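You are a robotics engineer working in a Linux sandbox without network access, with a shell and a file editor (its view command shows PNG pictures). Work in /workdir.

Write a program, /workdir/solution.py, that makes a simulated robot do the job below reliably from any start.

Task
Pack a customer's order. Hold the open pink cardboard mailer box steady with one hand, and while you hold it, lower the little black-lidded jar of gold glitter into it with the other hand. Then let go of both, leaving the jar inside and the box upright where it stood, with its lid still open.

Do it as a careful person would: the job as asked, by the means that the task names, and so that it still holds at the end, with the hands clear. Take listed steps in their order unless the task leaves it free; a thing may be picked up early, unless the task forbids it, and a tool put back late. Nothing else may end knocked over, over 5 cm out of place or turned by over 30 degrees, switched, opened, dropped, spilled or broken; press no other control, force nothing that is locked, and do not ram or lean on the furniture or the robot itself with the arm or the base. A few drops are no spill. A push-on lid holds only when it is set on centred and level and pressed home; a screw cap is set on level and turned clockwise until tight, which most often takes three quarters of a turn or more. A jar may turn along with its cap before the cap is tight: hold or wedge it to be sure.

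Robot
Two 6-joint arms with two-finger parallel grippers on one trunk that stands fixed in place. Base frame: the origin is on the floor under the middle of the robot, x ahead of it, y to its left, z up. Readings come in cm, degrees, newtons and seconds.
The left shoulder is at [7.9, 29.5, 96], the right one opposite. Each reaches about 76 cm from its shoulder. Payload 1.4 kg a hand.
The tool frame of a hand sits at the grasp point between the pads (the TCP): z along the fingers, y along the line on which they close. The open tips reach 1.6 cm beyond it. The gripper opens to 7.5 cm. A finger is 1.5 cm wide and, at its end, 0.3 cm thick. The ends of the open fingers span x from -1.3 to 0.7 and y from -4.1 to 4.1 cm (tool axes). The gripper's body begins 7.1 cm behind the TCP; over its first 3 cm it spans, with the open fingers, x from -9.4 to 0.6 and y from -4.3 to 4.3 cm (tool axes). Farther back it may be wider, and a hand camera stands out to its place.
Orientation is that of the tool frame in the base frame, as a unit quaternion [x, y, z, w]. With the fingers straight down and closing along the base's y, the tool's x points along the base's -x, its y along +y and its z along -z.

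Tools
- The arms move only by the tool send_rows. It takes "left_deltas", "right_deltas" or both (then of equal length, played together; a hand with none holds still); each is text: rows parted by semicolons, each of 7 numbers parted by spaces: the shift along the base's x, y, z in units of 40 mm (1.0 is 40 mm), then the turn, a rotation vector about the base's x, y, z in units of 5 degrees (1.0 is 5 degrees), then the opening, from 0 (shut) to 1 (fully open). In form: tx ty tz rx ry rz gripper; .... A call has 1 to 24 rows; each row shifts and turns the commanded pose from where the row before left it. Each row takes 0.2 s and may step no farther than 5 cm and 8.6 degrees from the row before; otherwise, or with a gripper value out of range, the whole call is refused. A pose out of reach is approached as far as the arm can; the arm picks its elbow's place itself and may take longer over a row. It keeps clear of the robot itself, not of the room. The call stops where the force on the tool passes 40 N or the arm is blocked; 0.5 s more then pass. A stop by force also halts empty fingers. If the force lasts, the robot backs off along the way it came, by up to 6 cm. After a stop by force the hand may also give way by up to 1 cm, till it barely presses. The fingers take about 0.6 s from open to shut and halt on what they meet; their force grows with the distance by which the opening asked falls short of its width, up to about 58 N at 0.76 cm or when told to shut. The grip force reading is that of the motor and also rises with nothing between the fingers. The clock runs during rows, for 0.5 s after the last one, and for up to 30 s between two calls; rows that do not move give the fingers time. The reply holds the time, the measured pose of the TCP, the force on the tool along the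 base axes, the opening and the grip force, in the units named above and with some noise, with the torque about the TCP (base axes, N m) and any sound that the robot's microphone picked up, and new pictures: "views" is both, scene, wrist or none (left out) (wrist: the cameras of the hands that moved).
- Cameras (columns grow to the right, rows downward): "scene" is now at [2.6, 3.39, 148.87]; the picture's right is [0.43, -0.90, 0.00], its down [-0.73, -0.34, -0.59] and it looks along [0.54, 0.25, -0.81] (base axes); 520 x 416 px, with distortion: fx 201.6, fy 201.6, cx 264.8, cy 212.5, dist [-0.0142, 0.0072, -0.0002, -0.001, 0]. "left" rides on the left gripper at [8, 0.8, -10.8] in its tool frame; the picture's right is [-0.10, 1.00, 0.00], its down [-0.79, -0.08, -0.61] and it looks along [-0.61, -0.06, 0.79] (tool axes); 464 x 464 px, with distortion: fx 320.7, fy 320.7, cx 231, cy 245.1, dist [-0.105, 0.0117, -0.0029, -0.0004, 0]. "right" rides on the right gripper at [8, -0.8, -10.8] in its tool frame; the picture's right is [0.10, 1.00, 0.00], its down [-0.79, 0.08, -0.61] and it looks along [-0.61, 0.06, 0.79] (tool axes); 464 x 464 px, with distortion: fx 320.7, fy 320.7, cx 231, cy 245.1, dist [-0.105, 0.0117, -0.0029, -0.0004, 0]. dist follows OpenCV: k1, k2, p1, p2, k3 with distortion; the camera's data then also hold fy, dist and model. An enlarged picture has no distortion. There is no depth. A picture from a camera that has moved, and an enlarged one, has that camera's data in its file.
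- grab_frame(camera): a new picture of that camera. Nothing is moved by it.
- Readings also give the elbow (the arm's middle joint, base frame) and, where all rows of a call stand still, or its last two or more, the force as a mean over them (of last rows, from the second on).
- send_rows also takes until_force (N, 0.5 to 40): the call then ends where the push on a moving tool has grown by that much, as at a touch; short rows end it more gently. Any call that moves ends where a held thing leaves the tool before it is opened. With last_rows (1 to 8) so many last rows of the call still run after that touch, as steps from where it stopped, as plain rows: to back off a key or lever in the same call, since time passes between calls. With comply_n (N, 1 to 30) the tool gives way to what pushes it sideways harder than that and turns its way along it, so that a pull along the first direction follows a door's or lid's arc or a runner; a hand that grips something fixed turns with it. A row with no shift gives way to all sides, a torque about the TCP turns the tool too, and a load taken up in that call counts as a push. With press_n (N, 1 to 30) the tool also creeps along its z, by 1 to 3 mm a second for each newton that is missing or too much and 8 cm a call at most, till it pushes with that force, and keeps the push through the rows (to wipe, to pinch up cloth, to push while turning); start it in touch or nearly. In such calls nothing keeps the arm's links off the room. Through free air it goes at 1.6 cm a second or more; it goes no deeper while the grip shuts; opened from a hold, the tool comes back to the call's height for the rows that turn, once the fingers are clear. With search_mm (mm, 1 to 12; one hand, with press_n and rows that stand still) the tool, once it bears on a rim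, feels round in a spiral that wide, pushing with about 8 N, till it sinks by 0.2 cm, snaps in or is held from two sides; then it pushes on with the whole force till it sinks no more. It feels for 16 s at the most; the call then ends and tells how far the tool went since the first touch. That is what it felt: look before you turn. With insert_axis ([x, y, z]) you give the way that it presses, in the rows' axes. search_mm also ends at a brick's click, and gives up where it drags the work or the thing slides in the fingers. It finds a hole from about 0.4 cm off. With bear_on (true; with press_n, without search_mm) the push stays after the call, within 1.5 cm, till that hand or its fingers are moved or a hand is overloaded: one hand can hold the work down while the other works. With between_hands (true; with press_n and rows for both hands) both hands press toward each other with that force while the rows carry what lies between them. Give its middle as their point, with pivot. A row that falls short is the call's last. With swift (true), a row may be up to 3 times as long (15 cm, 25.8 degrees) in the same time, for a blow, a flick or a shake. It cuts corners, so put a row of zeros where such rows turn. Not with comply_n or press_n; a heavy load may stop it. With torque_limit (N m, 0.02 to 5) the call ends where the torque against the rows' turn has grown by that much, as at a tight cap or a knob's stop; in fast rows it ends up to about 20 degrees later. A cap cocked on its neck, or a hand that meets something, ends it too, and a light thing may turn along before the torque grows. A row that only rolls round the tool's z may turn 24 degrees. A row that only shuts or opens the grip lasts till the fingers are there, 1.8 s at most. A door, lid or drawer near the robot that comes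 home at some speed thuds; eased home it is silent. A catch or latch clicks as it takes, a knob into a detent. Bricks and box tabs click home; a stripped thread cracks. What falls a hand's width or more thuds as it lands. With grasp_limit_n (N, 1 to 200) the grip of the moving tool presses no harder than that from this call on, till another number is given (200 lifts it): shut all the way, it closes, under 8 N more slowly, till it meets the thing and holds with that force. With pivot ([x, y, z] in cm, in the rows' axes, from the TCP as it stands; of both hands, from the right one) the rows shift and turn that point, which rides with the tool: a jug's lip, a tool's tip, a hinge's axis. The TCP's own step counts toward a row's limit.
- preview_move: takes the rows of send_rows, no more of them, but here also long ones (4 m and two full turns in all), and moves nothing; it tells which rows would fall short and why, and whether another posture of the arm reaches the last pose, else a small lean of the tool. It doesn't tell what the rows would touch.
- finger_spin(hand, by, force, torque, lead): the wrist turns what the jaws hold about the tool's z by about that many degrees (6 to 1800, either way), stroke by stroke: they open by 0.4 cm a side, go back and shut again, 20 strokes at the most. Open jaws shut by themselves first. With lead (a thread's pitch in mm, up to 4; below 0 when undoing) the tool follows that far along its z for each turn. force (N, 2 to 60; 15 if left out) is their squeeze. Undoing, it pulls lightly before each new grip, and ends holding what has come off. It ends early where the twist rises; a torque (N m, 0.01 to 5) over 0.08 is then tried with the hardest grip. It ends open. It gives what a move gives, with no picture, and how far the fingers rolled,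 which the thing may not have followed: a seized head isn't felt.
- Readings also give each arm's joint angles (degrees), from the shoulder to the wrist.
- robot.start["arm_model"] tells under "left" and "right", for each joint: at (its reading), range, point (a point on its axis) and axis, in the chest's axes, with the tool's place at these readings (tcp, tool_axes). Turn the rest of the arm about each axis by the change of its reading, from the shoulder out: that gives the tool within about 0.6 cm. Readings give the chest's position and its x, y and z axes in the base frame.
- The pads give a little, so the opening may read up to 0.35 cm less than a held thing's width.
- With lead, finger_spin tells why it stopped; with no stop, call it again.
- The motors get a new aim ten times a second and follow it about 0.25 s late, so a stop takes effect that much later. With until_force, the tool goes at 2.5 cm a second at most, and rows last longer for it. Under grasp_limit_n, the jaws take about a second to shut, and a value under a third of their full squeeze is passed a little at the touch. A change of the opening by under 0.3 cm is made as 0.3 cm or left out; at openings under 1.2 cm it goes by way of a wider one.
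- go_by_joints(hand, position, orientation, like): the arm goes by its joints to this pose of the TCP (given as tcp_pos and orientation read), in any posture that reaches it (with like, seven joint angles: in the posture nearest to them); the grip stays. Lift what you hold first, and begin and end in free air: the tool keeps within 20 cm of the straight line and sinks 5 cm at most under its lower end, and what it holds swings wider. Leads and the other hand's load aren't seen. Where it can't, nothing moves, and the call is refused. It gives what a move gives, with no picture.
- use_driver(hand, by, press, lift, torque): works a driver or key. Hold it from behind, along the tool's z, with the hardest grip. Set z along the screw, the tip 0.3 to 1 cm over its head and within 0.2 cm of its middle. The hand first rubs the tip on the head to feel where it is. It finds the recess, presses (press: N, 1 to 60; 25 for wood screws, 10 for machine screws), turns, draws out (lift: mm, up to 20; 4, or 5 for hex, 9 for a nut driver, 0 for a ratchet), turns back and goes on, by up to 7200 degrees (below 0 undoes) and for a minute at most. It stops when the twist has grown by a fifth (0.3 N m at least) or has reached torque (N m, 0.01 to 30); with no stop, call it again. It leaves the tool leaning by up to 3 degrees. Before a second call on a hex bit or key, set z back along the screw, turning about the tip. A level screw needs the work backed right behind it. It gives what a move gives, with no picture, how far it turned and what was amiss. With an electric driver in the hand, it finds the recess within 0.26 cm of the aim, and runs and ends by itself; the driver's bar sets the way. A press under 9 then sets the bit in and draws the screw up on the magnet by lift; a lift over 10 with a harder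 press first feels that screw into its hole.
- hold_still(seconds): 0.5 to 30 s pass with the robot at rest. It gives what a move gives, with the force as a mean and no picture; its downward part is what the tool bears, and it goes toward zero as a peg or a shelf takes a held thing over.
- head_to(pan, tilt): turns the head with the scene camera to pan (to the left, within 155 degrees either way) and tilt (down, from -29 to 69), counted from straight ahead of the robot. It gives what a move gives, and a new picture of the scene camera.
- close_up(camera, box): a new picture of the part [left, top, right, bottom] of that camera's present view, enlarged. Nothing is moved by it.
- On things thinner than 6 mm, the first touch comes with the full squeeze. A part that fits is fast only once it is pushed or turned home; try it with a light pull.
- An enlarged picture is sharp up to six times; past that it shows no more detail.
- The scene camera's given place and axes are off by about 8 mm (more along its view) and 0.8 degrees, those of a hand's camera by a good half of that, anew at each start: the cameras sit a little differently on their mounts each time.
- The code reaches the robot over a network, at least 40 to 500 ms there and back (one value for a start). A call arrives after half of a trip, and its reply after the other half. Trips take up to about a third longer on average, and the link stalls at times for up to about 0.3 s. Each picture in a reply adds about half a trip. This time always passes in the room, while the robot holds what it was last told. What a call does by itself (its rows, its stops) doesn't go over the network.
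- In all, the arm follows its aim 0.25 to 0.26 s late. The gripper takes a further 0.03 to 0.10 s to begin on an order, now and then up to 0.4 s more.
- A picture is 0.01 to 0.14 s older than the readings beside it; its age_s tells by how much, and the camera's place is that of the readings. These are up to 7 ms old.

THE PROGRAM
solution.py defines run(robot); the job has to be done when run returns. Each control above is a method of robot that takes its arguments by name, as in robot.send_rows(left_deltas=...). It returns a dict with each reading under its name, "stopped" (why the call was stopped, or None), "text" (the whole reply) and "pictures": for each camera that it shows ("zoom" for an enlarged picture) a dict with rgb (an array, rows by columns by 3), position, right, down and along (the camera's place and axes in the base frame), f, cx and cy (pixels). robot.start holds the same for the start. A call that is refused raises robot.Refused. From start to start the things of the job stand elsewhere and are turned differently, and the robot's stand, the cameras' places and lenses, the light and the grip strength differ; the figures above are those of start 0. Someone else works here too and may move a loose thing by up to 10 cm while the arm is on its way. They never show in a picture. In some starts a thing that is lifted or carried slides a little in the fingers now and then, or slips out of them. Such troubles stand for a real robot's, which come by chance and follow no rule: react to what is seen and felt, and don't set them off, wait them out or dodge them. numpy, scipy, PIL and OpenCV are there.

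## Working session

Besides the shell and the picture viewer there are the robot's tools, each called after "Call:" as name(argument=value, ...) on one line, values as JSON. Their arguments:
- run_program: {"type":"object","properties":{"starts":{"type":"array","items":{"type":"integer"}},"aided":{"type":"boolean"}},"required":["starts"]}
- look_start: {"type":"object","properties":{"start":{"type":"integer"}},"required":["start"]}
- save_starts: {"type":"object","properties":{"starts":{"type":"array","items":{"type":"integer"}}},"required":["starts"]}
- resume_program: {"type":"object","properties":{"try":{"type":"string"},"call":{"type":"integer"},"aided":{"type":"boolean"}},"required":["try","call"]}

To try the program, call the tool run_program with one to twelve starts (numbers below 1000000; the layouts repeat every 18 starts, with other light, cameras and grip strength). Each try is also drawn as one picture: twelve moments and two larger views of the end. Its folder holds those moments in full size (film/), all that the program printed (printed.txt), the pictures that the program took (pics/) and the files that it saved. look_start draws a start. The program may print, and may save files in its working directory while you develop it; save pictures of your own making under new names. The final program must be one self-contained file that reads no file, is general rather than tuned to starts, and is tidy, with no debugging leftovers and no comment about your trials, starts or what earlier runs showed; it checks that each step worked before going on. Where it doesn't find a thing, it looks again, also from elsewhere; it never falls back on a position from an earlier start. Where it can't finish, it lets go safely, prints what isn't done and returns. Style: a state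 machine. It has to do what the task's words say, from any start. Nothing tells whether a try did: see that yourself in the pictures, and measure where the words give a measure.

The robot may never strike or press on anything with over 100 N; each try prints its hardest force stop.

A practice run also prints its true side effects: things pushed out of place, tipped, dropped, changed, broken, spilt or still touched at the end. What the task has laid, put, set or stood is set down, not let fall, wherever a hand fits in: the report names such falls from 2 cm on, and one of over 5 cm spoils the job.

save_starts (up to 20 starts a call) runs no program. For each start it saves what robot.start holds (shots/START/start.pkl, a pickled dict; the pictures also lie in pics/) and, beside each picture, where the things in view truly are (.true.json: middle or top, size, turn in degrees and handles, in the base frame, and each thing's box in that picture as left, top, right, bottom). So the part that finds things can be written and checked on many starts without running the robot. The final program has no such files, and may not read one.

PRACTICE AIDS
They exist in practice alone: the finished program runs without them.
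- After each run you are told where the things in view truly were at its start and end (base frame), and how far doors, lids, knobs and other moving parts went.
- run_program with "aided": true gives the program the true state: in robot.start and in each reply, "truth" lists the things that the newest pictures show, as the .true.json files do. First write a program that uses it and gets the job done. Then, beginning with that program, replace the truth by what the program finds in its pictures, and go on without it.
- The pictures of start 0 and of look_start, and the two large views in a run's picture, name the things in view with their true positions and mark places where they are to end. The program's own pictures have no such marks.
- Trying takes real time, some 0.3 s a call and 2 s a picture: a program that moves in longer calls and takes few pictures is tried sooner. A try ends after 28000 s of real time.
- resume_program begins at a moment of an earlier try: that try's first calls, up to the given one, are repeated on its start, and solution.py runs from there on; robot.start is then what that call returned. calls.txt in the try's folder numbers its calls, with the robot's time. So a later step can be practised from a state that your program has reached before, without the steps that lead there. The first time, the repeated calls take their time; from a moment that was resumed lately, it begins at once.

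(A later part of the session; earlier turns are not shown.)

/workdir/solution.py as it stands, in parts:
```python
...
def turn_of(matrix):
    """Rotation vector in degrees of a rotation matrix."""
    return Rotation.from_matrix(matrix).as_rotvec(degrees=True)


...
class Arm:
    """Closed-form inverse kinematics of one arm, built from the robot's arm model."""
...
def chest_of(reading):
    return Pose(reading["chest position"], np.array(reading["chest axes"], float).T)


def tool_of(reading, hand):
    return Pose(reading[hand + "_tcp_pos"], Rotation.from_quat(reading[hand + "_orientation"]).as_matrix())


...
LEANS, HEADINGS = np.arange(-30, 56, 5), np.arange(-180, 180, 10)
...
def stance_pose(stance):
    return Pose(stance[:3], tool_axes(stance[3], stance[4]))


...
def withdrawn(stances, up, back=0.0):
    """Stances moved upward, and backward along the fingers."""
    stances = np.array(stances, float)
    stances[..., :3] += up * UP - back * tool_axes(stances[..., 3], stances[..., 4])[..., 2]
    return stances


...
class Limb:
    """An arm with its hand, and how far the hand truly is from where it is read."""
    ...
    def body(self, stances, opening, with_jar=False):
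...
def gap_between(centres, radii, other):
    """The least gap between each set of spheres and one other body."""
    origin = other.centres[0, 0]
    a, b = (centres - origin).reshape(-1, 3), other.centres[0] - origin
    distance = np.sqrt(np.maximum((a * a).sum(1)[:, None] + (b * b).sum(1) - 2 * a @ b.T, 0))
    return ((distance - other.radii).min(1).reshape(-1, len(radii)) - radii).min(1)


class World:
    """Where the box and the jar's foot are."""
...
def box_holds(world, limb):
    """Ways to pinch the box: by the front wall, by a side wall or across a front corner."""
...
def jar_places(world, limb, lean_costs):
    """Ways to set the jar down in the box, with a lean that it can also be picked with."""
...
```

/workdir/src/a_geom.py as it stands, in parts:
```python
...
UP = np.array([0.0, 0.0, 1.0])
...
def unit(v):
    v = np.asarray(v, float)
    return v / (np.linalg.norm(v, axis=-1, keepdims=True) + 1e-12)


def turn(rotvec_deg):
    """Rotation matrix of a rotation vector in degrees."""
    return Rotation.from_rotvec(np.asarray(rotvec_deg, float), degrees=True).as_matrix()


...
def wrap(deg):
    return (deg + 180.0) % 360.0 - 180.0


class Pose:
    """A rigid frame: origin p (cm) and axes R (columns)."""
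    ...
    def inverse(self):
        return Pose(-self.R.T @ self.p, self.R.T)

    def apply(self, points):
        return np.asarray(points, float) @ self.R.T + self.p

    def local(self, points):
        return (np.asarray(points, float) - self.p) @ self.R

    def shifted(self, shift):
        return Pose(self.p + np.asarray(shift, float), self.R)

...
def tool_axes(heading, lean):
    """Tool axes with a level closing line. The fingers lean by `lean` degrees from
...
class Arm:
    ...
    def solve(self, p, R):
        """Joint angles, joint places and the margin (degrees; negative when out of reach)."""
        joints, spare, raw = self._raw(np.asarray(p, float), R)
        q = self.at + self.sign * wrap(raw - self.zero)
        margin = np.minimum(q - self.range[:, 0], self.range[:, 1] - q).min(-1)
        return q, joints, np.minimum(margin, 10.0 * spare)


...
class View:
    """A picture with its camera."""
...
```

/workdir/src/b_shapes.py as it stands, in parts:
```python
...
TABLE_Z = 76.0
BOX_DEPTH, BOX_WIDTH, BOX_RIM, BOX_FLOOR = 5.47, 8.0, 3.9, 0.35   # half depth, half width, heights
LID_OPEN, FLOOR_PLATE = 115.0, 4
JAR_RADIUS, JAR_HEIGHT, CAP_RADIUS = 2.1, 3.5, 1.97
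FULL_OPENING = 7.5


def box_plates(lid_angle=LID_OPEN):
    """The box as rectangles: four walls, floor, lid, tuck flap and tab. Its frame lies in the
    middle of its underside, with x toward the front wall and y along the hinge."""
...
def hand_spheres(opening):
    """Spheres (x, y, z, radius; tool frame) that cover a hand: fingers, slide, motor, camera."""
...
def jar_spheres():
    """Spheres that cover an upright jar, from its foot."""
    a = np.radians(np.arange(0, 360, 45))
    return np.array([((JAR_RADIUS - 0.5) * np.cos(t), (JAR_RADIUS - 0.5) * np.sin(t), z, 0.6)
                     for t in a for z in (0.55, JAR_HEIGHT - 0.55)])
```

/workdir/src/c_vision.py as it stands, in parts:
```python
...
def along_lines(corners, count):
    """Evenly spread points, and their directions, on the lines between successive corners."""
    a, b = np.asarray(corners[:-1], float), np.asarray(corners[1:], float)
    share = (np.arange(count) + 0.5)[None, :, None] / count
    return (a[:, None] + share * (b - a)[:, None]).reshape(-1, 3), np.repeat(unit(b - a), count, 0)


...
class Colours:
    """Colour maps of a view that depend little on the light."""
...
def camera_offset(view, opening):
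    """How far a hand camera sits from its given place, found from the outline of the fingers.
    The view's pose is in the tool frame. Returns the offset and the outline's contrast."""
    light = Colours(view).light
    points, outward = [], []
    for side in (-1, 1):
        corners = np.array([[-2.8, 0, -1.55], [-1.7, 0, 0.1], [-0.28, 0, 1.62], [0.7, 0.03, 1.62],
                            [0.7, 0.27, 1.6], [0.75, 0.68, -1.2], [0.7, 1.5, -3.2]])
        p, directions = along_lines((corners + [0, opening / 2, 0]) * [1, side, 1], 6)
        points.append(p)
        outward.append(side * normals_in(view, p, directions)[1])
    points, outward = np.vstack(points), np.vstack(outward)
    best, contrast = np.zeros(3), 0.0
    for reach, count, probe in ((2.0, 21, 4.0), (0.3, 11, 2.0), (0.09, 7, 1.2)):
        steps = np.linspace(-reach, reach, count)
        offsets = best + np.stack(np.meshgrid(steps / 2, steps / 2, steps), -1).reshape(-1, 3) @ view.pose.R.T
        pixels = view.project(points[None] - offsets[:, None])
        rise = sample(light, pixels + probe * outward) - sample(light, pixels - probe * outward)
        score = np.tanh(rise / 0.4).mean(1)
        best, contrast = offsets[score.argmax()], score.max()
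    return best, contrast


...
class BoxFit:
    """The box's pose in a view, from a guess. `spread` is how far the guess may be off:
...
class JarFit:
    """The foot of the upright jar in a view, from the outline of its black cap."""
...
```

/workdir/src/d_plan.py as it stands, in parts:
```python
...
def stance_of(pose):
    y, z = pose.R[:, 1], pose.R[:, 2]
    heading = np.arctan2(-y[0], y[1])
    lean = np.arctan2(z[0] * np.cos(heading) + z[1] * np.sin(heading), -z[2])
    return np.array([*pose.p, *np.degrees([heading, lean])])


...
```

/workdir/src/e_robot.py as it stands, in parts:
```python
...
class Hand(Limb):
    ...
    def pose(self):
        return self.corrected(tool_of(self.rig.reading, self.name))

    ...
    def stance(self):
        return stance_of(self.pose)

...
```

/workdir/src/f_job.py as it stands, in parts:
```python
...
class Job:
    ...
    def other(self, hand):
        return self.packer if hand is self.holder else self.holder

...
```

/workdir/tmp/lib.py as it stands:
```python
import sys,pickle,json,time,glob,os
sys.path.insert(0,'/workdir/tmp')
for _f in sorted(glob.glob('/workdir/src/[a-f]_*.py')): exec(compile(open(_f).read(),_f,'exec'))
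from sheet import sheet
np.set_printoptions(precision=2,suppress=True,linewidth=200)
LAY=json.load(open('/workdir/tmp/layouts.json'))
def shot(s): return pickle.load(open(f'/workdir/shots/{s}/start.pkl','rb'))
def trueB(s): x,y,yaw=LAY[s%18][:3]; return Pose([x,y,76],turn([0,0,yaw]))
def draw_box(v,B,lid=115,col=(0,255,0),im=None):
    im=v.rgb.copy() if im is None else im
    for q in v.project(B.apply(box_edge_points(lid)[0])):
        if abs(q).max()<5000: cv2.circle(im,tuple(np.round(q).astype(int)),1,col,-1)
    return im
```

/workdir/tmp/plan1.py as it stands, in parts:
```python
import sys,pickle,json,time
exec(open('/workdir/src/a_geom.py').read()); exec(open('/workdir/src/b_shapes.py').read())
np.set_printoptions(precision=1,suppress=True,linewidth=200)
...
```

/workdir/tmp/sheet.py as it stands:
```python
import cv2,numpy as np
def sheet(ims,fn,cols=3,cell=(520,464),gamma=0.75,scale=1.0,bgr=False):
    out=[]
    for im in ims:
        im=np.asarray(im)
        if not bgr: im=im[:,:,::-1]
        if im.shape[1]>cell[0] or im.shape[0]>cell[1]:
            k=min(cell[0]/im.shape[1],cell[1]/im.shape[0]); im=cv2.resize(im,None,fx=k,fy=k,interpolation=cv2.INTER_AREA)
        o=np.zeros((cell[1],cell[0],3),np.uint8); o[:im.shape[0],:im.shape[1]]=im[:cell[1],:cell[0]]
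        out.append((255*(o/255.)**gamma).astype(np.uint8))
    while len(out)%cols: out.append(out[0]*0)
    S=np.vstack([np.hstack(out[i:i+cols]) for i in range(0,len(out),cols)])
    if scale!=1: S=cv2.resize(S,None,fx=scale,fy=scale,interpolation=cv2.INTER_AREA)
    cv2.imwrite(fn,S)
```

View /workdir/tmp/b.png

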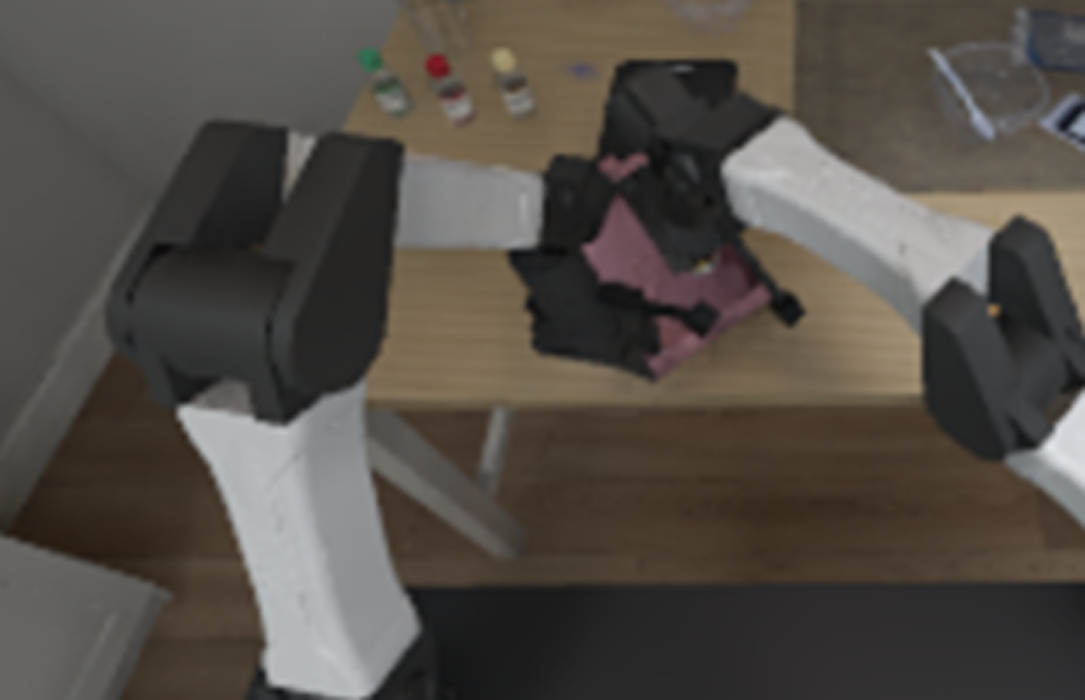

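```bash
cd /workdir && cat > tmp/gen_pairs.py <<'EOF'
exec(open('/workdir/tmp/lib.py').read())
d0=shot(0); L={h:Limb(Arm(d0['arm_model'][h],chest_of(d0))) for h in ('left','right')}
rng=np.random.default_rng(1); out=[]
for s in range(18):
    W=World(trueB(s),115,np.r_[LAY[s][3:],76.]); H,_=box_holds(W,L['left']); P,_=jar_places(W,L['right'],{l:0 for l in LEANS})
    n=0
    for _ in range(3000):
        h=H[rng.integers(len(H))]; p=withdrawn(P[rng.integers(len(P))],rng.uniform(0,7))
        b=L['right'].body(p,7.5); g=gap_between(b.centres,b.radii,L['left'].body(h,7.5))[0]
        if -1.5<g<3.5: out.append([*h,*p]); n+=1
        if n==30: break
print(len(out)); 
open('/workdir/tmp/e5.py','w').write('PAIRS=np.array(%s)\n'%np.round(out,2).tolist()+'''
def run(robot):
    import json
    res=[]
    for i,row in enumerate(PAIRS):
        kw={}
        for h,st in (('left',row[:5]),('right',row[5:])):
            T=tool_of(robot.start,h); G=stance_pose(st)
            kw[h+'_deltas']=' '.join('%.4f'%v for v in [*(G.p-T.p)/4,*turn_of(G.R@T.R.T)/5,1])
        r=robot.preview_move(**kw); res.append((row.tolist(),r['text']))
        if i<4: print(list(r), r['text'])
    json.dump(res,open('res.json','w'))
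''')
EOF
python3 tmp/gen_pairs.py && cat src/[a-d]_*.py tmp/e5.py > solution.py
```

```text
540
```

Call:
run_program(starts=[0], aided=true)

```text
start 0: the program ran to its end; ended at 67 s after 540 calls; force stops 0; side effects: none; picture: runs/010_start0/film.png
truly, at the start (base frame, cm): mailer box middle [38.0, 14.9, 78.0], turned -172.0 degrees; glitter jar middle [49.0, -8.0, 77.6], turned -90.0 degrees; mailer lid middle [46.0, 16.0, 85.9], turned to 115.0 degrees (shut 0.0, open 115.0); lid middle [49.0, -8.0, 79.1], turned -90.0 degrees; kitchen scale middle [71.0, 16.0, 76.9], turned -90.0 degrees
truly, at the end (base frame, cm): mailer box middle [38.0, 14.9, 78.0], turned -172.0 degrees; glitter jar middle [49.0, -8.0, 77.6], turned -90.0 degrees; mailer lid middle [46.0, 16.0, 85.9], turned to 115.0 degrees (shut 0.0, open 115.0); lid middle [49.0, -8.0, 79.1], turned -90.0 degrees; kitchen scale middle [71.0, 16.0, 76.9], turned -90.0 degrees
truly, parts that move: mailer lid turns from 0 (shut) to 115 (open) degrees: 115 at the start, 115 to 115 on the way, 115 at the end
['stopped', 'text', 'every row is in reach', 'truth', 'pictures'] every row is in reach
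['stopped', 'text', 'every row is in reach', 'truth', 'pictures'] every row is in reach
['stopped', 'text', 'every row is in reach', 'truth', 'pictures'] every row is in reach
['stopped', 'text', 'right hand would fall short', 'truth', 'pictures'] right hand would fall short: row 1 (row 1: the arm would meet the other arm; short by 2.7 cm and 9.0 degrees; no clear posture reaches the last pose from here; it does with the tool turned by [2.0, 14.0, 5.0] degrees about the base axes)
```

```bash
cd /workdir && cat > tmp/t13.py <<'EOF'
exec(open('/workdir/tmp/lib.py').read())
import collections,re
d0=shot(0); L={h:Limb(Arm(d0['arm_model'][h],chest_of(d0))) for h in ('left','right')}
R=json.load(open('/workdir/runs/010_start0/res.json')); rows=[]; n=len(hand_spheres(1)); C=collections.Counter()
for row,text in R:
    row=np.array(row); a=L['left'].body(row[:5],7.5); b=L['right'].body(row[5:],7.5)
    D=np.linalg.norm(a.centres[0][:,None]-b.centres[0],axis=2)-a.radii[:,None]-b.radii; i,j=np.unravel_index(D.argmin(),D.shape)
    nm=lambda i: ('fin' if i<40 else 'slide' if i<56 else 'motor' if i<63 else 'cam') if i<n else 'link%d'%(i-n)
    why=tuple(re.findall(r'(left|right) hand would fall short: row 1 \(row 1: ([^;]*);',text)); C[why]+=1
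    m=re.findall(r'short by ([\d.]+) cm',text)
    rows.append((D.min(),'other arm' in text,nm(i),nm(j),m,'no clear' in text))
print(C)
g=np.array([r[0] for r in rows]); f=np.array([r[1] for r in rows])
for lo in np.arange(-1.5,3.5,.5): k=(g>=lo)&(g<lo+.5); print(lo,k.sum(),f[k].sum())
for r in sorted(rows,reverse=True):
    if r[1] and r[0]>0: print('%.2f'%r[0],r[2:])
print(hand_spheres(7.5)[[39,40,47,48,55,56,57,58,59,60,61,62,63]])
EOF
python3 tmp/t13.py
```

```text
Counter({(): 442, (('left', 'the arm would meet the other arm'), ('right', 'the arm would meet the other arm')): 63, (('right', 'the arm would meet the other arm'),): 19, (('left', 'the arm would meet the other arm'),): 16})
-1.5 146 50
-1.0 92 28
-0.5 72 14
0.0 60 5
0.5 41 0
1.0 32 0
1.5 33 0
2.0 22 0
2.5 27 0
3.0 14 0
0.48 ('fin', 'fin', ['12.3', '15.4'], False)
0.16 ('fin', 'slide', ['5.7', '7.9'], False)
0.04 ('slide', 'fin', ['2.0'], False)
0.03 ('slide', 'fin', ['3.4'], False)
0.02 ('link1', 'link4', ['33.9'], True)
[[ -2.3    5.    -5.8    1.25]
 [ -0.45  -5.    -5.8    1.25]
 [ -5.53  -1.1   -7.5    1.3 ]
 [ -5.53   1.1   -7.5    1.3 ]
 [ -0.4   -1.1   -7.5    1.3 ]
 [ -0.4    1.1   -7.5    1.3 ]
 [ -0.4    3.3   -7.5    1.3 ]
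 [ -4.4    0.   -10.     3.  ]
 [ -4.4    0.   -12.2    3.  ]
 [ -4.4    0.   -14.4    3.  ]
 [ -4.4    0.   -16.6    3.  ]
 [ -7.8    0.    -9.8    1.8 ]
 [  0.     0.   -12.1    0.9 ]]
```

```bash
cd /workdir && cat > tmp/stats.py <<'EOF'
exec(open('/workdir/tmp/lib.py').read())
import re
for run in sorted(sum([glob.glob('/workdir/runs/%s*'%a) for a in sys.argv[1:]],[]),key=lambda r:(r.split('/')[-1][:3],int(r.split('start')[1]))):
    L=pickle.load(open(run+'/log.pkl','rb')); txt=open(run+'/trace.txt').read(); out=[]
    for e in L:
        if e['cam']=='right' and e['r']['right_grip_width']<4.5 and 'glitter jar' in e['truth']:
            T=tool_of(e['r'],'right'); j=e['truth']['glitter jar']; out.append((np.array(j['centre'])-T.p)@tool_axes(stance_of(T)[3],0)*[-1,1,-1])
    jars=re.findall(r'jar (\w+) \[(.*?)\] from \[(.*?)\] sh (\S+) dk (\S+) g (\S+)',txt)
    dz=' '.join('%s%+.2f(%s,%s)'%('' if j[0]=='True' else 'X',float(j[1].split()[2])-float(j[2].split()[2]),j[3],j[5]) for j in jars)
    fits=re.findall(r'fit (.) (\w+) ov (\S+) ed (\d+)',txt)
    w=re.findall(r"limit_n': 10.*?w=(\S+)",txt)
    print(run.split('/')[-1],'w',w,'jar-in-hand',' '.join(str(o.round(1)) for o in out[:3]),'|',dz,'| ov',min(f[2] for f in fits),'ed',min(int(f[3]) for f in fits),sum(f[1]!='True' for f in fits))
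EOF
python3 tmp/stats.py 008 009
```

```text
008_start1 w ['0.30'] jar-in-hand [ 0.2  0.1 -0.6] [ 0.2  0.2 -0.7] [ 0.1 -0.4 -0.7] | +0.01(0.81,0.51) +0.40(0.96,0.52) -0.18(0.96,0.50) | ov 0.97 ed 37 0
008_start2 w ['2.16'] jar-in-hand [ 0.7 -0.1 -0.9] [ 0.7  0.1 -1. ] [ 0.9  0.1 -1.1] | +0.02(0.77,0.42) +0.74(1.00,0.45) -0.33(0.98,0.51) | ov 0.94 ed 45 0
008_start3 w ['1.64'] jar-in-hand [ 0.6 -0.2 -0.7] [ 0.7 -0.3 -0.7] [ 0.7 -0.5 -1.1] | +0.01(0.81,0.52) +0.31(1.00,0.49) -0.32(1.00,0.53) | ov 0.91 ed 59 0
008_start4 w ['0.27'] jar-in-hand [ 0.2  0.1 -1. ] [ 0.2  0.2 -1.2] [-0.3  0.1 -1.4] | +0.02(0.81,0.46) X+0.00(0.00,0.01) -0.94(1.00,0.65) -0.31(0.98,0.58) | ov 0.88 ed 67 0
008_start5 w ['0.27'] jar-in-hand [0.9 0.1 0.4] [1.  0.1 0.3] [1.1 0.5 0.5] | X+0.01(0.21,0.35) +0.01(0.75,0.52) +0.83(0.94,0.61) -0.27(0.63,0.50) | ov 0.98 ed 48 0
008_start6 w ['0.26'] jar-in-hand [ 0.4  0.1 -0.9] [ 0.4  0.1 -0.9] [ 0.4  0.1 -1.1] | +0.02(0.83,0.53) +0.33(0.98,0.57) -0.38(0.96,0.55) | ov 0.96 ed 39 0
009_start7 w ['1.57'] jar-in-hand [ 0.5  0.2 -0.5] [ 0.5  0.2 -0.6] [ 0.4  0.4 -1. ] | +0.02(0.83,0.52) +0.45(1.00,0.71) -0.30(0.98,0.63) | ov 0.85 ed 75 0
009_start8 w ['0.32'] jar-in-hand [ 0.3  0.2 -0.5] [ 0.3  0.2 -0.6] [ 0.1  0.2 -0.7] | +0.02(0.81,0.53) +0.21(1.00,0.59) -0.24(0.96,0.56) | ov 0.88 ed 30 0
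009_start9 w ['0.25'] jar-in-hand [-0.2  0.2 -1.1] [-0.2  0.2 -1.3] [-0.9 -0.2 -1.8] | +0.01(0.79,0.50) -0.16(1.00,0.63) -0.30(1.00,0.56) | ov 0.94 ed 39 0
009_start10 w ['2.04'] jar-in-hand [ 0.8 -0.2 -0.6] [ 0.8 -0.2 -0.7] [ 0.9 -0.2 -0.7] | +0.02(0.81,0.54) +0.74(1.00,0.59) -0.20(1.00,0.53) | ov 0.94 ed 42 0
009_start11 w ['2.07', '2.04'] jar-in-hand [ 0.8 -0.4 -1.2] [ 0.8 -0.3 -1.3] [ 0.9 -0.9 -1.7] | +0.01(0.75,0.55) +0.26(1.00,0.49) -0.29(1.00,0.48) +0.01(0.75,0.31) +0.87(0.98,0.38) -0.07(0.98,0.23) | ov 0.95 ed 22 0
009_start12 w ['0.31'] jar-in-hand [ 0.3 -0.  -1. ] [ 0.3  0.  -1. ] [ 0.3 -0.  -1.1] | X+0.01(0.31,-0.01) +0.02(0.79,0.48) +0.39(1.00,0.64) -0.33(0.73,0.61) | ov 0.89 ed 22 0
009_start13 w ['0.26'] jar-in-hand [-0.1 -0.6 -1.7] [-0.  -0.7 -1.8] [-0.9 -1.7 -2.5] | +0.02(0.83,0.50) +0.17(1.00,0.56) -0.22(1.00,0.59) -0.35(1.00,0.58) | ov 0.97 ed 40 0
009_start14 w ['0.26'] jar-in-hand [-0.8 -0.3 -1.4] [-0.7 -0.3 -1.5] [-1.3 -0.4 -1.9] | +0.01(0.83,0.49) +0.09(1.00,0.60) -0.29(1.00,0.54) | ov 0.95 ed 44 0
009_start15 w ['2.00'] jar-in-hand [ 0.1 -0.3 -1.5] [ 0.2 -0.3 -1.7] [-0.7 -0.2 -2. ] | +0.01(0.83,0.48) +0.44(1.00,0.51) -0.42(0.98,0.55) | ov 0.96 ed 41 0
009_start16 w ['1.84'] jar-in-hand [ 0.8 -0.1 -0.7] [ 0.7 -0.1 -0.7] [ 0.5 -0.2 -0.9] | +0.02(0.77,0.43) +0.25(1.00,0.45) -0.37(1.00,0.51) | ov 0.95 ed 61 0
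009_start17 w ['1.64'] jar-in-hand [ 0.3 -0.2 -1.1] [ 0.3 -0.1 -1.2] [-0.3 -0.8 -1.8] | +0.02(0.77,0.52) -0.07(1.00,0.62) -0.27(1.00,0.58) | ov 0.95 ed 68 0
```

```bash
cd /workdir && cat > tmp/t14.py <<'EOF'
exec(open('/workdir/tmp/lib.py').read())
data=[];fin=[]
for run in sorted(glob.glob('/workdir/runs/00[89]*')):
    L=pickle.load(open(run+'/log.pkl','rb')); E=[e for e in L if e['state']=='pick_jar' and 'jars' in e][:2]
    V=[];
    for e in E: v=View(e['pic']); raw=v.pose; v.pose=Pose(*e['pose']); V.append((v,raw,e['jars'][-1][0]))
    # same bias for both
    dz=(V[1][0].pose.p-V[1][1].p)-(V[0][0].pose.p-V[0][1].p); V[1][0].pose=V[1][0].pose.shifted([0,0,-dz[2]])
    data.append(V)
    e=[e for e in L if e['state']=='let_go'][-1]; v=View(e['pic']); v.pose=Pose(*e['pose']); B=Pose(*e['world'][:2])
    f=BoxFit(v,Colours(v),B,115,e['tool'][0],[1,1,1,3,3,3,.5]); tb=L[-1]['truth']['mailer box']; tj=L[-1]['truth']['glitter jar']
    rel=Pose([*tb['centre'][:2],76],turn([0,0,tb['yaw']])).local([*tj['centre'][:2],76.38])
    v.pose=f.pose.inverse()@v.pose; fin.append((v,rel,f.good))
for r,h in ((1.97,3.5),(2.0,3.5),(1.94,3.5),(1.91,3.5)):
    CAP_RADIUS=r; JAR_HEIGHT=h
    D=np.array([JarFit(V[1][0],V[0][2],3).foot-JarFit(V[0][0],V[0][2],3).foot for V in data])
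    F=[JarFit(v,rel,3) for v,rel,g in fin]; E=np.array([f.foot-rel for f,(v,rel,g) in zip(F,fin) if f.share>.8 and g]); 
    A=np.array([(f.foot-rel)@unit((rel-v.pose.p)*[1,1,0]) for f,(v,rel,g) in zip(F,fin) if f.share>.8 and g])
    print(r,h,'look2-look1',np.median(D,0),D.std(0),'in box',len(E),np.median(E,0),E.std(0),'along',np.median(A).round(2))
print([(round(f.share,2),round(f.darkness,2),round(f.gold,2)) for f in F])
sheet([v.rgb for v,_,_ in fin],'tmp/a.png',cols=6,cell=(464,464),scale=.5)
EOF
python3 tmp/t14.py
```

```text
1.97 3.5 look2-look1 [-0.04  0.34 -0.32] [0.19 0.57 0.2 ] in box 16 [ 0.03 -0.28  0.68] [0.32 0.68 0.22] along -0.76
2.0 3.5 look2-look1 [-0.07  0.33 -0.22] [0.19 0.58 0.2 ] in box 16 [ 0.03 -0.19  0.45] [0.21 0.46 0.18] along -0.52
1.94 3.5 look2-look1 [-0.04  0.37 -0.43] [0.19 0.29 0.12] in box 16 [ 0.04 -0.35  0.93] [0.43 0.9  0.26] along -1.05
1.91 3.5 look2-look1 [-0.01  0.38 -0.54] [0.2  0.29 0.15] in box 16 [ 0.05 -0.44  1.14] [0.54 1.13 0.31] along -1.34
[(1.0, 1.45, 0.5), (1.0, 0.97, 0.24), (1.0, 1.35, 0.36), (0.58, 1.01, 0.41), (1.0, 1.31, 0.54), (1.0, 1.17, 0.4), (1.0, 0.34, 0.22), (1.0, 1.07, 0.12), (0.94, 0.86, 0.53), (1.0, 1.44, 0.45), (1.0, 1.43, 0.52), (1.0, 1.17, 0.39), (1.0, 1.29, 0.45), (1.0, 1.43, 0.45), (1.0, 1.55, 0.41), (0.98, 1.46, 0.43), (1.0, 1.24, 0.53)]
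```

View /workdir/tmp/a.png

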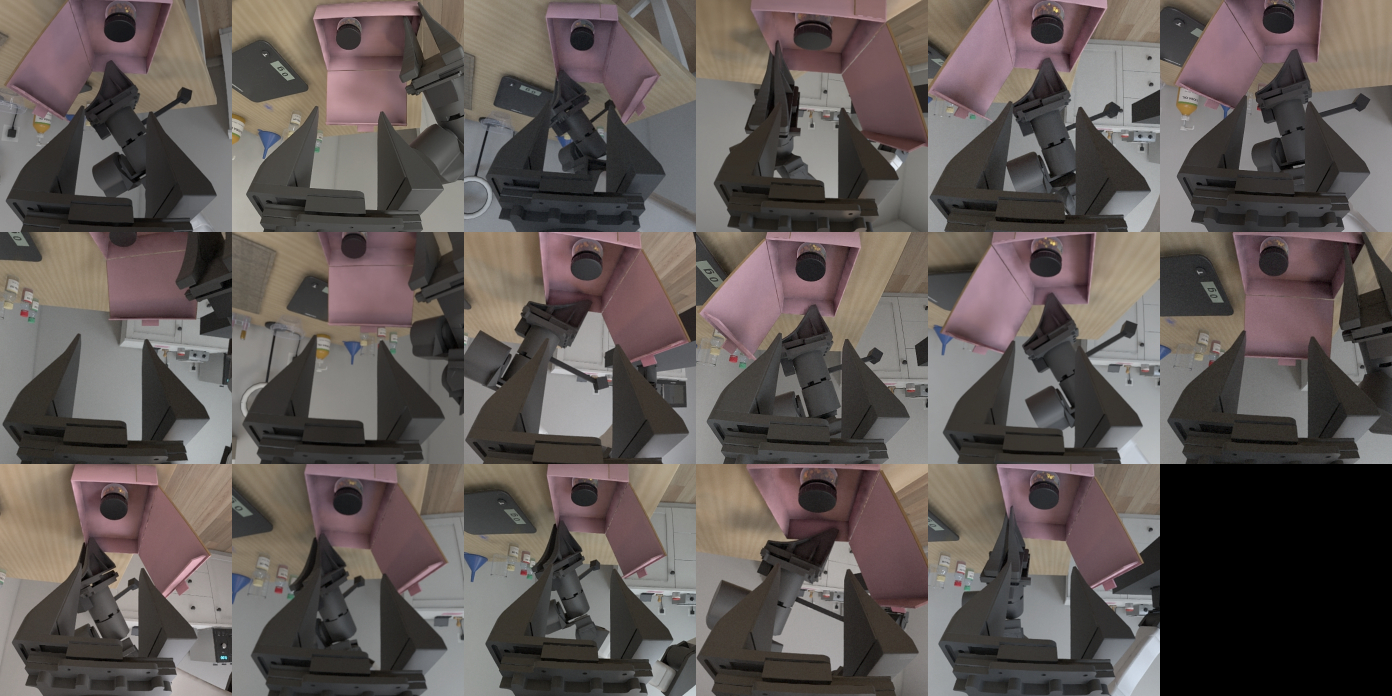

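```bash
cd /workdir && cat > src/d_plan.py <<'EOF'


# ---------------------------------------------------------------- planning
# A stance is (x, y, z, heading, lean) of a tool; arrays of stances are checked all at once.

HOLD_HEIGHT, HOLD_OPENING, HOLD_HOVER = 3.5, 5.6, 4.0
GRIP_HEIGHT, RELEASE_OPENING, CARRY_LIFT = 2.3, 5.3, 5.6
LEANS, HEADINGS = np.arange(-30, 56, 5), np.arange(-180, 180, 10)
TRUNK_RADIUS = 13.0
LEAST_GAP, WORST_COST = 0.15, 3.0

Plan = namedtuple("Plan", "cost hold pick place")


def stance_pose(stance):
    return Pose(stance[:3], tool_axes(stance[3], stance[4]))


def stance_of(pose):
    y, z = pose.R[:, 1], pose.R[:, 2]
    heading = np.arctan2(-y[0], y[1])
    lean = np.arctan2(z[0] * np.cos(heading) + z[1] * np.sin(heading), -z[2])
    return np.array([*pose.p, *np.degrees([heading, lean])])


def withdrawn(stances, up, back=0.0):
    """Stances moved upward, and backward along the fingers."""
    stances = np.array(stances, float)
    stances[..., :3] += up * UP - back * tool_axes(stances[..., 3], stances[..., 4])[..., 2]
    return stances


def combinations(*values):
    return np.stack(np.meshgrid(*values, indexing="ij"), -1).reshape(-1, len(values)).astype(float)


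def risk(gap):
    return np.exp(-np.maximum(gap, -20.0) / 0.6)


class Body(namedtuple("Body", "centres as_read radii margin")):
    """Spheres round an arm for each of several stances: where they truly are, and where the
    robot reads them. It is by the latter that the robot keeps its arms apart."""

    def part(self, index, stride=1):
        return Body(self.centres[index, ::stride], self.as_read[index, ::stride], self.radii[::stride], self.margin[index])

    def room_to(self, other):
        """The room to the other arm, which counts for less than that to a thing at rest."""
        gap = np.inf
        for mine, theirs in ((self.centres, other.centres[0]), (self.as_read, other.as_read[0])):
            a, b = (mine - theirs[0]).reshape(-1, 3), theirs - theirs[0]
            distance = np.sqrt(np.maximum((a * a).sum(1)[:, None] + (b * b).sum(1) - 2 * a @ b.T, 0))
            gap = np.minimum(gap, ((distance - other.radii).min(1).reshape(mine.shape[:2]) - self.radii).min(1))
        return (gap - 0.4) / 1.5


class Limb:
    """An arm with its hand, how far the hand truly is from where it is read, and the stances
    that have failed it."""

    def __init__(self, arm):
        self.arm, self.shift, self.twist, self.failed = arm, np.zeros(3), np.eye(3), []

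    def reach(self, stances):
        return self.arm.solve(stances[:, :3] - self.shift, tool_axes(stances[:, 3], stances[:, 4]) @ self.twist.T)

    def body(self, stances, opening, with_jar=False):
        stances = np.atleast_2d(stances)
        p, R = stances[:, None, :3], tool_axes(stances[:, 3], stances[:, 4])
        joints, margin = self.reach(stances)
        shoulder, elbow, pitch_joint, wrist = (joints + self.shift).transpose(1, 0, 2)
        motor = np.cross(unit(wrist - pitch_joint), np.cross(UP, unit((wrist - shoulder) * [1, 1, 0])))
        links = [wrist + 4.5 * motor, pitch_joint + 2 * motor]
        links += [pitch_joint + share * (elbow - pitch_joint) for share in (0.15, 0.35, 0.55, 0.75)]
        hand, jar = hand_spheres(opening), jar_spheres()[:None if with_jar else 0]
        rest = np.concatenate([np.stack(links, 1), p + jar[:, :3] - GRIP_HEIGHT * UP], 1)
        true, as_read = (np.concatenate([p + hand[:, :3] @ axes.transpose(0, 2, 1), rest], 1) for axes in (R, R @ self.twist.T))
        padding = np.minimum(0.025 * np.linalg.norm(hand[:, :3], axis=1), 0.4)
        radii = np.concatenate([hand[:, 3] + padding, LINK_RADII, jar[:, 3]])
        return Body(np.float32(true), np.float32(as_read - self.shift), np.float32(radii), margin)

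    def distrust(self, stances):
        """An added cost for stances like those that have failed."""
        cost = np.zeros(len(stances))
        for failed in self.failed:
            cost += 0.7 * np.exp(-np.sum((wrap(stances - failed) / [2.5, 2.5, 2.5, 20, 12]) ** 2, 1))
        return cost


class World:
    """Where the box and the jar's foot are."""

    def __init__(self, box, lid_angle, jar):
        self.box, self.lid_angle, self.jar = box, lid_angle, jar

    @property
    def table(self):
        return self.box.p[2]

    def gap_to_box(self, body):
        least = np.inf
        for plate in np.float32(self.box.apply(np.delete(box_plates(self.lid_angle), FLOOR_PLATE, 0))):
            sides = plate[[1, 3]] - plate[0]
            axes = np.float32(unit([*sides, np.cross(*sides)]))
            half = np.float32([*np.linalg.norm(sides, axis=1) / 2, 0.1])
            beyond = np.maximum(np.abs((body.centres - plate.mean(0)) @ axes.T) - half, 0)
            least = np.minimum(least, np.einsum("knj,knj->kn", beyond, beyond))
        return (np.sqrt(least) - body.radii).min(1)

    def gap_to_jar(self, body):
        offset = body.centres - self.jar
        return (np.hypot(np.maximum(np.hypot(offset[..., 0], offset[..., 1]) - JAR_RADIUS, 0),
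                         np.maximum(offset[..., 2] - JAR_HEIGHT, 0)) - body.radii).min(1)

    def gap(self, body, other=None, mind_jar=True):
        """The room (cm) that each stance of a body has to things, to the robot and to its joint limits."""
        bulky = body.radii > 1.2
        gaps = [self.gap_to_box(body), body.margin / 3,
                (body.centres[:, bulky, 2] - body.radii[bulky]).min(1) - self.table,
                (np.hypot(body.centres[..., 0], body.centres[..., 1]) - body.radii).min(1) - TRUNK_RADIUS]
        if mind_jar:
            gaps.append(self.gap_to_jar(body))
        if other is not None:
            gaps.append(body.room_to(other))
        return np.min(gaps, 0)

    def inside_box(self, foot):
        x, y, z = self.box.local(foot)
        return abs(x) < BOX_DEPTH - 1.2 and abs(y) < BOX_WIDTH - 1.2 and z < 1.5


def ranked(world, limb, stances, extra, opening, approach, other=None, mind_jar=False, with_jar=False):
    """Those stances that are free all along their approach (pairs of up and back), and their
    costs; cheapest first."""
    gap = limb.reach(stances)[1] / 3
    for up, back in approach:
        free = gap > LEAST_GAP
        stances, extra = stances[free], extra[free]
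        body = limb.body(withdrawn(stances, up, back), opening, with_jar)
        gap = np.minimum(gap[free], world.gap(body, other, mind_jar))
    cost = np.where(gap > LEAST_GAP, risk(gap) + extra + 0.02 * (stances[:, 4] / 40) ** 2 + limb.distrust(stances), np.inf)
    order = np.argsort(cost)[:np.isfinite(cost).sum()]
    return stances[order], cost[order]


def corner_spots(sides, axes):
    """Where in the box's frame a tool with these axes pinches a front corner without shifting it:
    the inner finger wedges between the two walls and the outer one meets the corner's edge."""
    mirror, corner = np.column_stack([np.ones(len(sides)), sides]), np.array([BOX_DEPTH, BOX_WIDTH])
    pad = along_lines(FINGER_PAD, 12)[0] @ axes.transpose(0, 2, 1)
    sunk = pad[..., 2:] + HOLD_HEIGHT < BOX_RIM
    inner = corner - BOX_WALL - np.where(sunk, pad[..., :2] * mirror[:, None], -np.inf).max(1)
    closing = axes[:, :2, 1] * mirror
    return (inner + closing * np.sum((corner - inner) * closing, 1, keepdims=True) / 2) * mirror


def box_holds(world, limb):
    """Ways to pinch the box: by the front wall, by a side wall or across a front corner."""
    depth, width = BOX_DEPTH - BOX_WALL / 2, BOX_WIDTH - BOX_WALL / 2
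    front = combinations([depth], np.linspace(-6, 6, 11), [HOLD_HEIGHT], [-90, 90], LEANS)
    flanks = combinations(np.linspace(-3.6, 3.6, 9), [-width, width], [HOLD_HEIGHT], [0, 180], LEANS)
    side, skew, flip, lean = combinations([-1, 1], [-15, -8, 0, 8, 15], [0, 180], LEANS).T
    heading = skew + flip - 45 * side
    corners = np.column_stack([corner_spots(side, tool_axes(heading, lean)), np.full(len(side), HOLD_HEIGHT), heading, lean])
    stances = np.vstack([front, flanks, corners])
    stances[:, :3], stances[:, 3] = world.box.apply(stances[:, :3]), wrap(stances[:, 3] + world.box.yaw)
    extra = np.r_[np.zeros(len(front) + len(flanks)), 0.15 + 0.15 * (skew / 15) ** 2]
    return ranked(world, limb, stances, extra, HOLD_OPENING, [(0, 0), (2, 0), (HOLD_HOVER, 0), (HOLD_HOVER, 4)], mind_jar=True)


def jar_picks(world, limb, other):
    stances = combinations(*(world.jar + GRIP_HEIGHT * UP)[:, None], HEADINGS, LEANS)
    return ranked(world, limb, stances, np.zeros(len(stances)), FULL_OPENING,
                  [(0, 0), (CARRY_LIFT, 0), (CARRY_LIFT, 4)], other)


def jar_places(world, limb, lean_costs):
    """Ways to set the jar down in the box, with a lean that it can also be picked with."""
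    along = np.array([1.4, 2.6, 3.3, 4.0, 4.6])
    stances = combinations([-2, -1, 0, 1, 2], [*-along, 0, *along], [BOX_FLOOR + GRIP_HEIGHT], HEADINGS, list(lean_costs))
    stances[:, :3] = world.box.apply(stances[:, :3])
    extra = np.array([lean_costs[lean] for lean in stances[:, 4]])
    return ranked(world, limb, stances, extra, RELEASE_OPENING, [(0, 0), (CARRY_LIFT / 2, 0), (CARRY_LIFT, 0)], with_jar=True)


def plan_job(world, holder, packer, hold=None, bound=WORST_COST):
    """The hold, pick and place that leave the most room, or None. A given hold is kept."""
    holds, hold_costs = box_holds(world, holder) if hold is None else ([hold], [0.0])
    picks, pick_costs = jar_picks(world, packer, None if hold is None else holder.body(hold, 1.0))
    if not len(holds) or not len(picks):
        return None
    lean_costs = {lean: pick_costs[picks[:, 4] == lean].min() for lean in np.unique(picks[:, 4])}
    places, place_costs = jar_places(world, packer, lean_costs)
    low, high = (packer.body(withdrawn(places, up), RELEASE_OPENING, True) for up in (0, CARRY_LIFT + 0.5))
    picking = packer.body(picks, FULL_OPENING)
    best = None
    for hold, hold_cost in zip(holds, hold_costs):
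        held = holder.body(hold, 1.0)
        index = np.flatnonzero(hold_cost + place_costs < bound)
        room = np.full(len(index), np.inf)
        for body, stride in ((low, 12), (low, 3), (low, 1), (high, 1)):
            room = np.minimum(room, body.part(index, stride).room_to(held))
            cost = hold_cost + place_costs[index] + risk(room)
            hopeful = (cost < bound) & (room > 0)
            index, room, cost = index[hopeful], room[hopeful], cost[hopeful]
        if len(index):
            place = places[index[cost.argmin()]]
            same = np.flatnonzero(picks[:, 4] == place[4])
            total = (cost.min() + pick_costs[same] - lean_costs[place[4]] + risk(picking.part(same).room_to(held))
                     + 0.02 * np.abs(wrap(picks[same, 3] - place[3])) / 90)
            if total.min() < bound:
                best = Plan(total.min(), hold, picks[same[total.argmin()]], place)
                bound = best.cost
    return best


def plan_route(world, limb, start, goal, opening, other, with_jar=False):
    """Stances that lead from start to goal with room to spare, and the least gap on the way.
    With the jar in hand, the lean stays as it is and the way stays low."""
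    random = np.random.default_rng(0)
    weights = np.array([1, 1, 1, 0.2, 0.2])
    share = np.linspace(0, 1, 9)[1:, None]

    def judge(corners):
        steps = np.diff(corners, axis=1)
        stances = (corners[:, :-1, None] + share * steps[:, :, None]).reshape(-1, 5)
        gap = world.gap(limb.body(stances, opening, with_jar), other, not with_jar).reshape(len(corners), 3, -1)
        length = np.linalg.norm(steps * weights, axis=2)
        height = stances[:, 2].reshape(gap.shape)
        unease = 0.3 * np.abs(height - goal[2]) if with_jar else np.exp((world.table + 8 - height) / 4)
        cost = ((1 + unease + 10 * np.exp(-np.maximum(gap, -30) / 1.2)).mean(2) * length).sum(1)
        return cost + 100 * risk(gap.min((1, 2))), gap.min((1, 2)), stances.reshape(len(corners), -1, 5)

    ends = [np.r_[goal[:3], start[3] + wrap(goal[3] - start[3]) + extra, goal[4]] for extra in (0, -360, 360)]
    corners = np.array([np.linspace(start, end, 4) for end in ends])
    cost, gap, routes = judge(corners)
    for spread in (8, 12, 6, 3, 8, 2):
        if gap[cost.argmin()] > (1.4 if with_jar else 2.5):
            break
        noise = random.normal(size=(48, 4, 5)) + random.normal(size=(48, 1, 5))
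        noise *= 0.7 * spread * np.array([0, 1, 1, 0])[:, None] * ([1, 1, 0.2, 3, 0] if with_jar else [1, 1, 0.6, 3, 2])
        noise[0] = 0
        corners = corners[cost.argmin()] + noise
        cost, gap, routes = judge(corners)
    return routes[cost.argmin()], gap[cost.argmin()]


def viewpoint(world, limb, stance, target, opening, other):
    """A roomy stance behind and above another, from which the hand's camera sees a target well."""
    offsets = combinations([4, 7, 10, 13], [3, 6, 9, 12], [-20, -10, 0, 8], [-15, 0, 15])
    stances = np.array([withdrawn(stance + [0, 0, 0, swing, tilt], up, back) for up, back, tilt, swing in offsets])
    seen = np.einsum("ki,kij->kj", target - stances[:, :3], tool_axes(stances[:, 3], stances[:, 4])) - CAMERA_IN_TOOL
    off_best = np.degrees(np.arctan2(-seen[:, 0], seen[:, 2])) - 21
    cost = (off_best / 10) ** 2 + np.abs(offsets - [6, 9, 0, 0]) @ [0.04, 0.04, 0.015, 0.02]
    return stances[np.argmin(cost - np.minimum(world.gap(limb.body(stances, opening), other), 3.5))]
EOF
python3 - <<'EOF'
p='/workdir/src/a_geom.py'; s=open(p).read()
s=s.replace('"""Joint angles, joint places and the margin (degrees; negative when out of reach)."""','"""Joint places, and the margin to the arm\'s limits (degrees; negative when out of reach)."""').replace("return q, joints, np.minimum","return joints, np.minimum")
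open(p,'w').write(s)
p='/workdir/src/b_shapes.py'; s=open(p).read()
s=s.replace("2.1, 3.5, 1.97","2.1, 3.5, 2.05")
s=s.replace('''BOX_DEPTH, BOX_WIDTH, BOX_RIM, BOX_FLOOR = 5.47, 8.0, 3.9, 0.35   # half depth, half width, heights''','''BOX_DEPTH, BOX_WIDTH = 5.47, 8.0        # from the box's middle
BOX_RIM, BOX_FLOOR, BOX_WALL = 3.9, 0.35, 0.28''')
s=s.replace("FULL_OPENING = 7.5\n",'''FULL_OPENING = 7.5
FINGER_PAD = np.array([[-2.8, 0, -1.55], [-1.7, 0, 0.1], [-0.28, 0, 1.62], [0.7, 0, 1.62], [0.75, 0, -2.5]])
CAMERA_IN_TOOL = np.array([8.0, 0.0, -10.8])
LINK_RADII = (4.2, 4.8, 4.2, 4.2, 4.5, 5.0)
''')
open(p,'w').write(s)
p='/workdir/src/c_vision.py'; s=open(p).read()
s=s.replace('''        corners = np.array([[-2.8, 0, -1.55], [-1.7, 0, 0.1], [-0.28, 0, 1.62], [0.7, 0.03, 1.62],
                            [0.7, 0.27, 1.6], [0.75, 0.68, -1.2], [0.7, 1.5, -3.2]])''','''        corners = np.array([*FINGER_PAD[:4], [0.7, 0.27, 1.6], [0.75, 0.68, -1.2], [0.7, 1.5, -3.2]])''')
open(p,'w').write(s)
EOF
cat > tmp/p3.py <<'EOF'
exec(open('/workdir/tmp/lib.py').read())
d0=shot(0); L={h:Limb(Arm(d0['arm_model'][h],chest_of(d0))) for h in ('left','right')}
PARK={'left':np.array([26,44,100,20,10.]),'right':np.array([26,-44,100,-20,10.])}
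def describe(W,P,H,K):
    held=H.body(P.hold,1.0); pl=K.body(P.place,RELEASE_OPENING,True); hi=K.body(withdrawn(P.place,CARRY_LIFT),RELEASE_OPENING,True)
    g=[W.gap(H.body(P.hold,HOLD_OPENING))[0],W.gap(K.body(P.pick,7.5),held,False)[0],W.gap(pl,None,False)[0],min(pl.room_to(held)[0],hi.room_to(held)[0])*1.5+.4]
    return 'c%.2f H%s P%s K%s gaps%s'%(P.cost,np.r_[W.box.local(P.hold[:3])[:2],P.hold[3:]].round(1),np.r_[W.box.local(P.place[:3])[:2],P.place[3:]].round(1),P.pick[3],np.array(g).round(1))
def routes(W,P,h,k):
    H,K=L[h],L[k]; parked=K.body(PARK[k],7.5); held=H.body(P.hold,1.)
    v=viewpoint(W,H,P.hold,P.hold[:3],HOLD_OPENING,parked); g=[plan_route(W,H,PARK[h],v,HOLD_OPENING,parked)[1],plan_route(W,H,v,withdrawn(P.hold,HOLD_HOVER),HOLD_OPENING,parked)[1]]
    v=viewpoint(W,K,withdrawn(P.place,2),W.box.p+2*UP,7.5,held); v2=viewpoint(W,K,P.pick,P.pick[:3],7.5,held)
    g+=[plan_route(W,K,PARK[k],v,7.5,held)[1],plan_route(W,K,v,v2,7.5,held)[1],plan_route(W,K,withdrawn(P.pick,CARRY_LIFT),withdrawn(P.place,CARRY_LIFT-BOX_FLOOR),4.2,held,True)[1]]
    return np.array(g).round(1)
if __name__=='__main__':
  for ln in (-20,-5,20,35,45,55): print(ln,[(corner_spots(np.array([1.]),tool_axes(np.array([sk-45.]),np.array([ln])))[0]-[5.47,8]).round(2) for sk in (-15,0,15)])
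  for s in range(18):
    W=World(trueB(s),115,np.r_[LAY[s][3:],76.]); t=time.time()
    P=plan_job(W,L['left'],L['right']); t1=time.time()-t; t=time.time()
    print(s,P and describe(W,P,L['left'],L['right']),P and routes(W,P,'left','right'),'%.1f %.1f'%(t1,time.time()-t),flush=True)
    t=time.time(); Q=plan_job(W,L['right'],L['left'],bound=P.cost if P else 3)
    if Q: print('   swapped',describe(W,Q,L['right'],L['left']),routes(W,Q,'right','left'),'%.1f'%(time.time()-t))
EOF
python3 tmp/p3.py
```

```text
-20 [array([-0.82, -0.75]), array([-1.5 , -0.24]), array([-2.3 ,  0.07])]
-5 [array([-0.63, -0.58]), array([-1.13, -0.2 ]), array([-1.72,  0.03])]
20 [array([-0.43, -0.7 ]), array([-0.79, -0.34]), array([-1.25, -0.11])]
35 [array([-0.33, -0.91]), array([-0.66, -0.51]), array([-1.09, -0.22])]
45 [array([-0.26, -1.13]), array([-0.6 , -0.67]), array([-1.04, -0.31])]
55 [array([-0.24, -1.37]), array([-0.61, -0.82]), array([-1.11, -0.39])]
0 c0.27 H[ 0.9 -7.9  8.  30. ] P[  0.   4. 100.  40.] K100.0 gaps[2.5 3.3 1.1 3.5] [5.2 3.2 3.6 3.2 1.7] 2.8 0.2
1 c0.28 H[ -0.9  -7.9 -35.   35. ] P[-0.  4. 50. 40.] K100.0 gaps[2.5 3.3 1.1 3.4] [5.1 3.1 3.4 3.2 2. ] 2.5 0.5
2 c0.75 H[  5.3  -4.8 -23.   50. ] P[ -1.    2.6 100.   40. ] K100.0 gaps[0.8 3.3 0.9 1.8] [4.2 3.3 3.8 3.9 1.2] 6.5 1.0
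3 c0.70 H[  4.4   7.7 -86.   50. ] P[ 0.  -4.6 30.  30. ] K30.0 gaps[1.1 5.8 1.1 3.6] [3.  2.7 3.5 4.1 1.7] 0.7 0.2
4 c0.47 H[  5.3   3.6 -69.   50. ] P[  0.   -4.6 110.   40. ] K90.0 gaps[1.6 3.3 0.9 2.5] [4.7 3.3 3.7 3.9 1.5] 0.5 0.1
5 c0.30 H[ 0.9 -7.9 -9.  25. ] P[ 0.   3.3 80.  45. ] K90.0 gaps[2.5 2.  1.1 3.6] [5.3 3.  3.8 3.9 2.2] 1.3 0.3
6 c0.31 H[ -0.9  -7.9 -24.   35. ] P[ 0.   3.3 60.  45. ] K60.0 gaps[2.5 2.  1.1 3.5] [5.1 3.1 3.6 2.7 1.4] 0.5 0.7
7 c0.57 H[  4.8   7.5 -55.   40. ] P[ 0. -4. 80. 45.] K80.0 gaps[1.4 2.  1.  4. ] [4.4 2.8 4.  3.9 1.7] 0.1 0.2
8 c0.48 H[  5.3   3.6 -64.   50. ] P[ -0.  -4. 110.  40.] K90.0 gaps[1.6 3.3 1.  2.3] [4.7 3.3 2.4 2.6 1.7] 0.6 1.5
9 c0.47 H[  5.3   3.6 -99.   50. ] P[-0.  -4.6 80.  40. ] K80.0 gaps[1.6 3.3 0.9 2.5] [4.7 3.3 3.8 4.  1.7] 3.7 0.2
10 c0.68 H[  4.4   7.7 -98.   50. ] P[ 0.  -4.6 20.  30. ] K20.0 gaps[1.1 4.4 1.2 3.5] [3.1 2.7 3.7 3.8 1.6] 2.1 0.3
11 c0.78 H[  5.3  -4.8 -50.   55. ] P[-1.   2.6 70.  40. ] K70.0 gaps[0.6 3.3 0.9 2.5] [4.  3.4 4.1 4.  1.2] 2.1 0.8
12 c0.44 H[ -2.7   7.9   6.  -20. ] P[  0.  -4. 100.  40.] K110.0 gaps[0.9 3.3 1.2 3.6] [4.5 2.2 3.  3.8 1.7] 2.9 0.7
13 c0.24 H[-0.9 -7.9 -9.  35. ] P[ 0.  4. 80. 40.] K80.0 gaps[2.5 3.3 1.2 3.6] [5.1 3.1 3.9 3.4 1.7] 1.0 0.1
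14 c0.53 H[ 0.  -7.9  6.  30. ] P[-0.   3.3 80.  45. ] K80.0 gaps[2.5 2.  0.9 2.8] [5.2 3.  4.  3.9 0.8] 0.7 0.9
15 c0.79 H[  4.8  -7.3 -55.   50. ] P[-2.   2.6 90.  40. ] K90.0 gaps[1.2 3.3 1.  1.7] [2.6 2.8 2.8 2.9 1.2] 3.1 0.8
16 c0.49 H[  4.9   7.3 -78.   45. ] P[-0. -4. 60. 40.] K60.0 gaps[1.4 3.3 1.2 3.6] [4.1 2.8 4.  4.  1.7] 1.5 0.3
17 c0.48 H[  4.9   7.3 -65.   45. ] P[-0.  -4.6 70.  35. ] K70.0 gaps[1.4 4.6 1.2 3.7] [4.4 2.8 3.9 4.  1.7] 1.2 0.3
```

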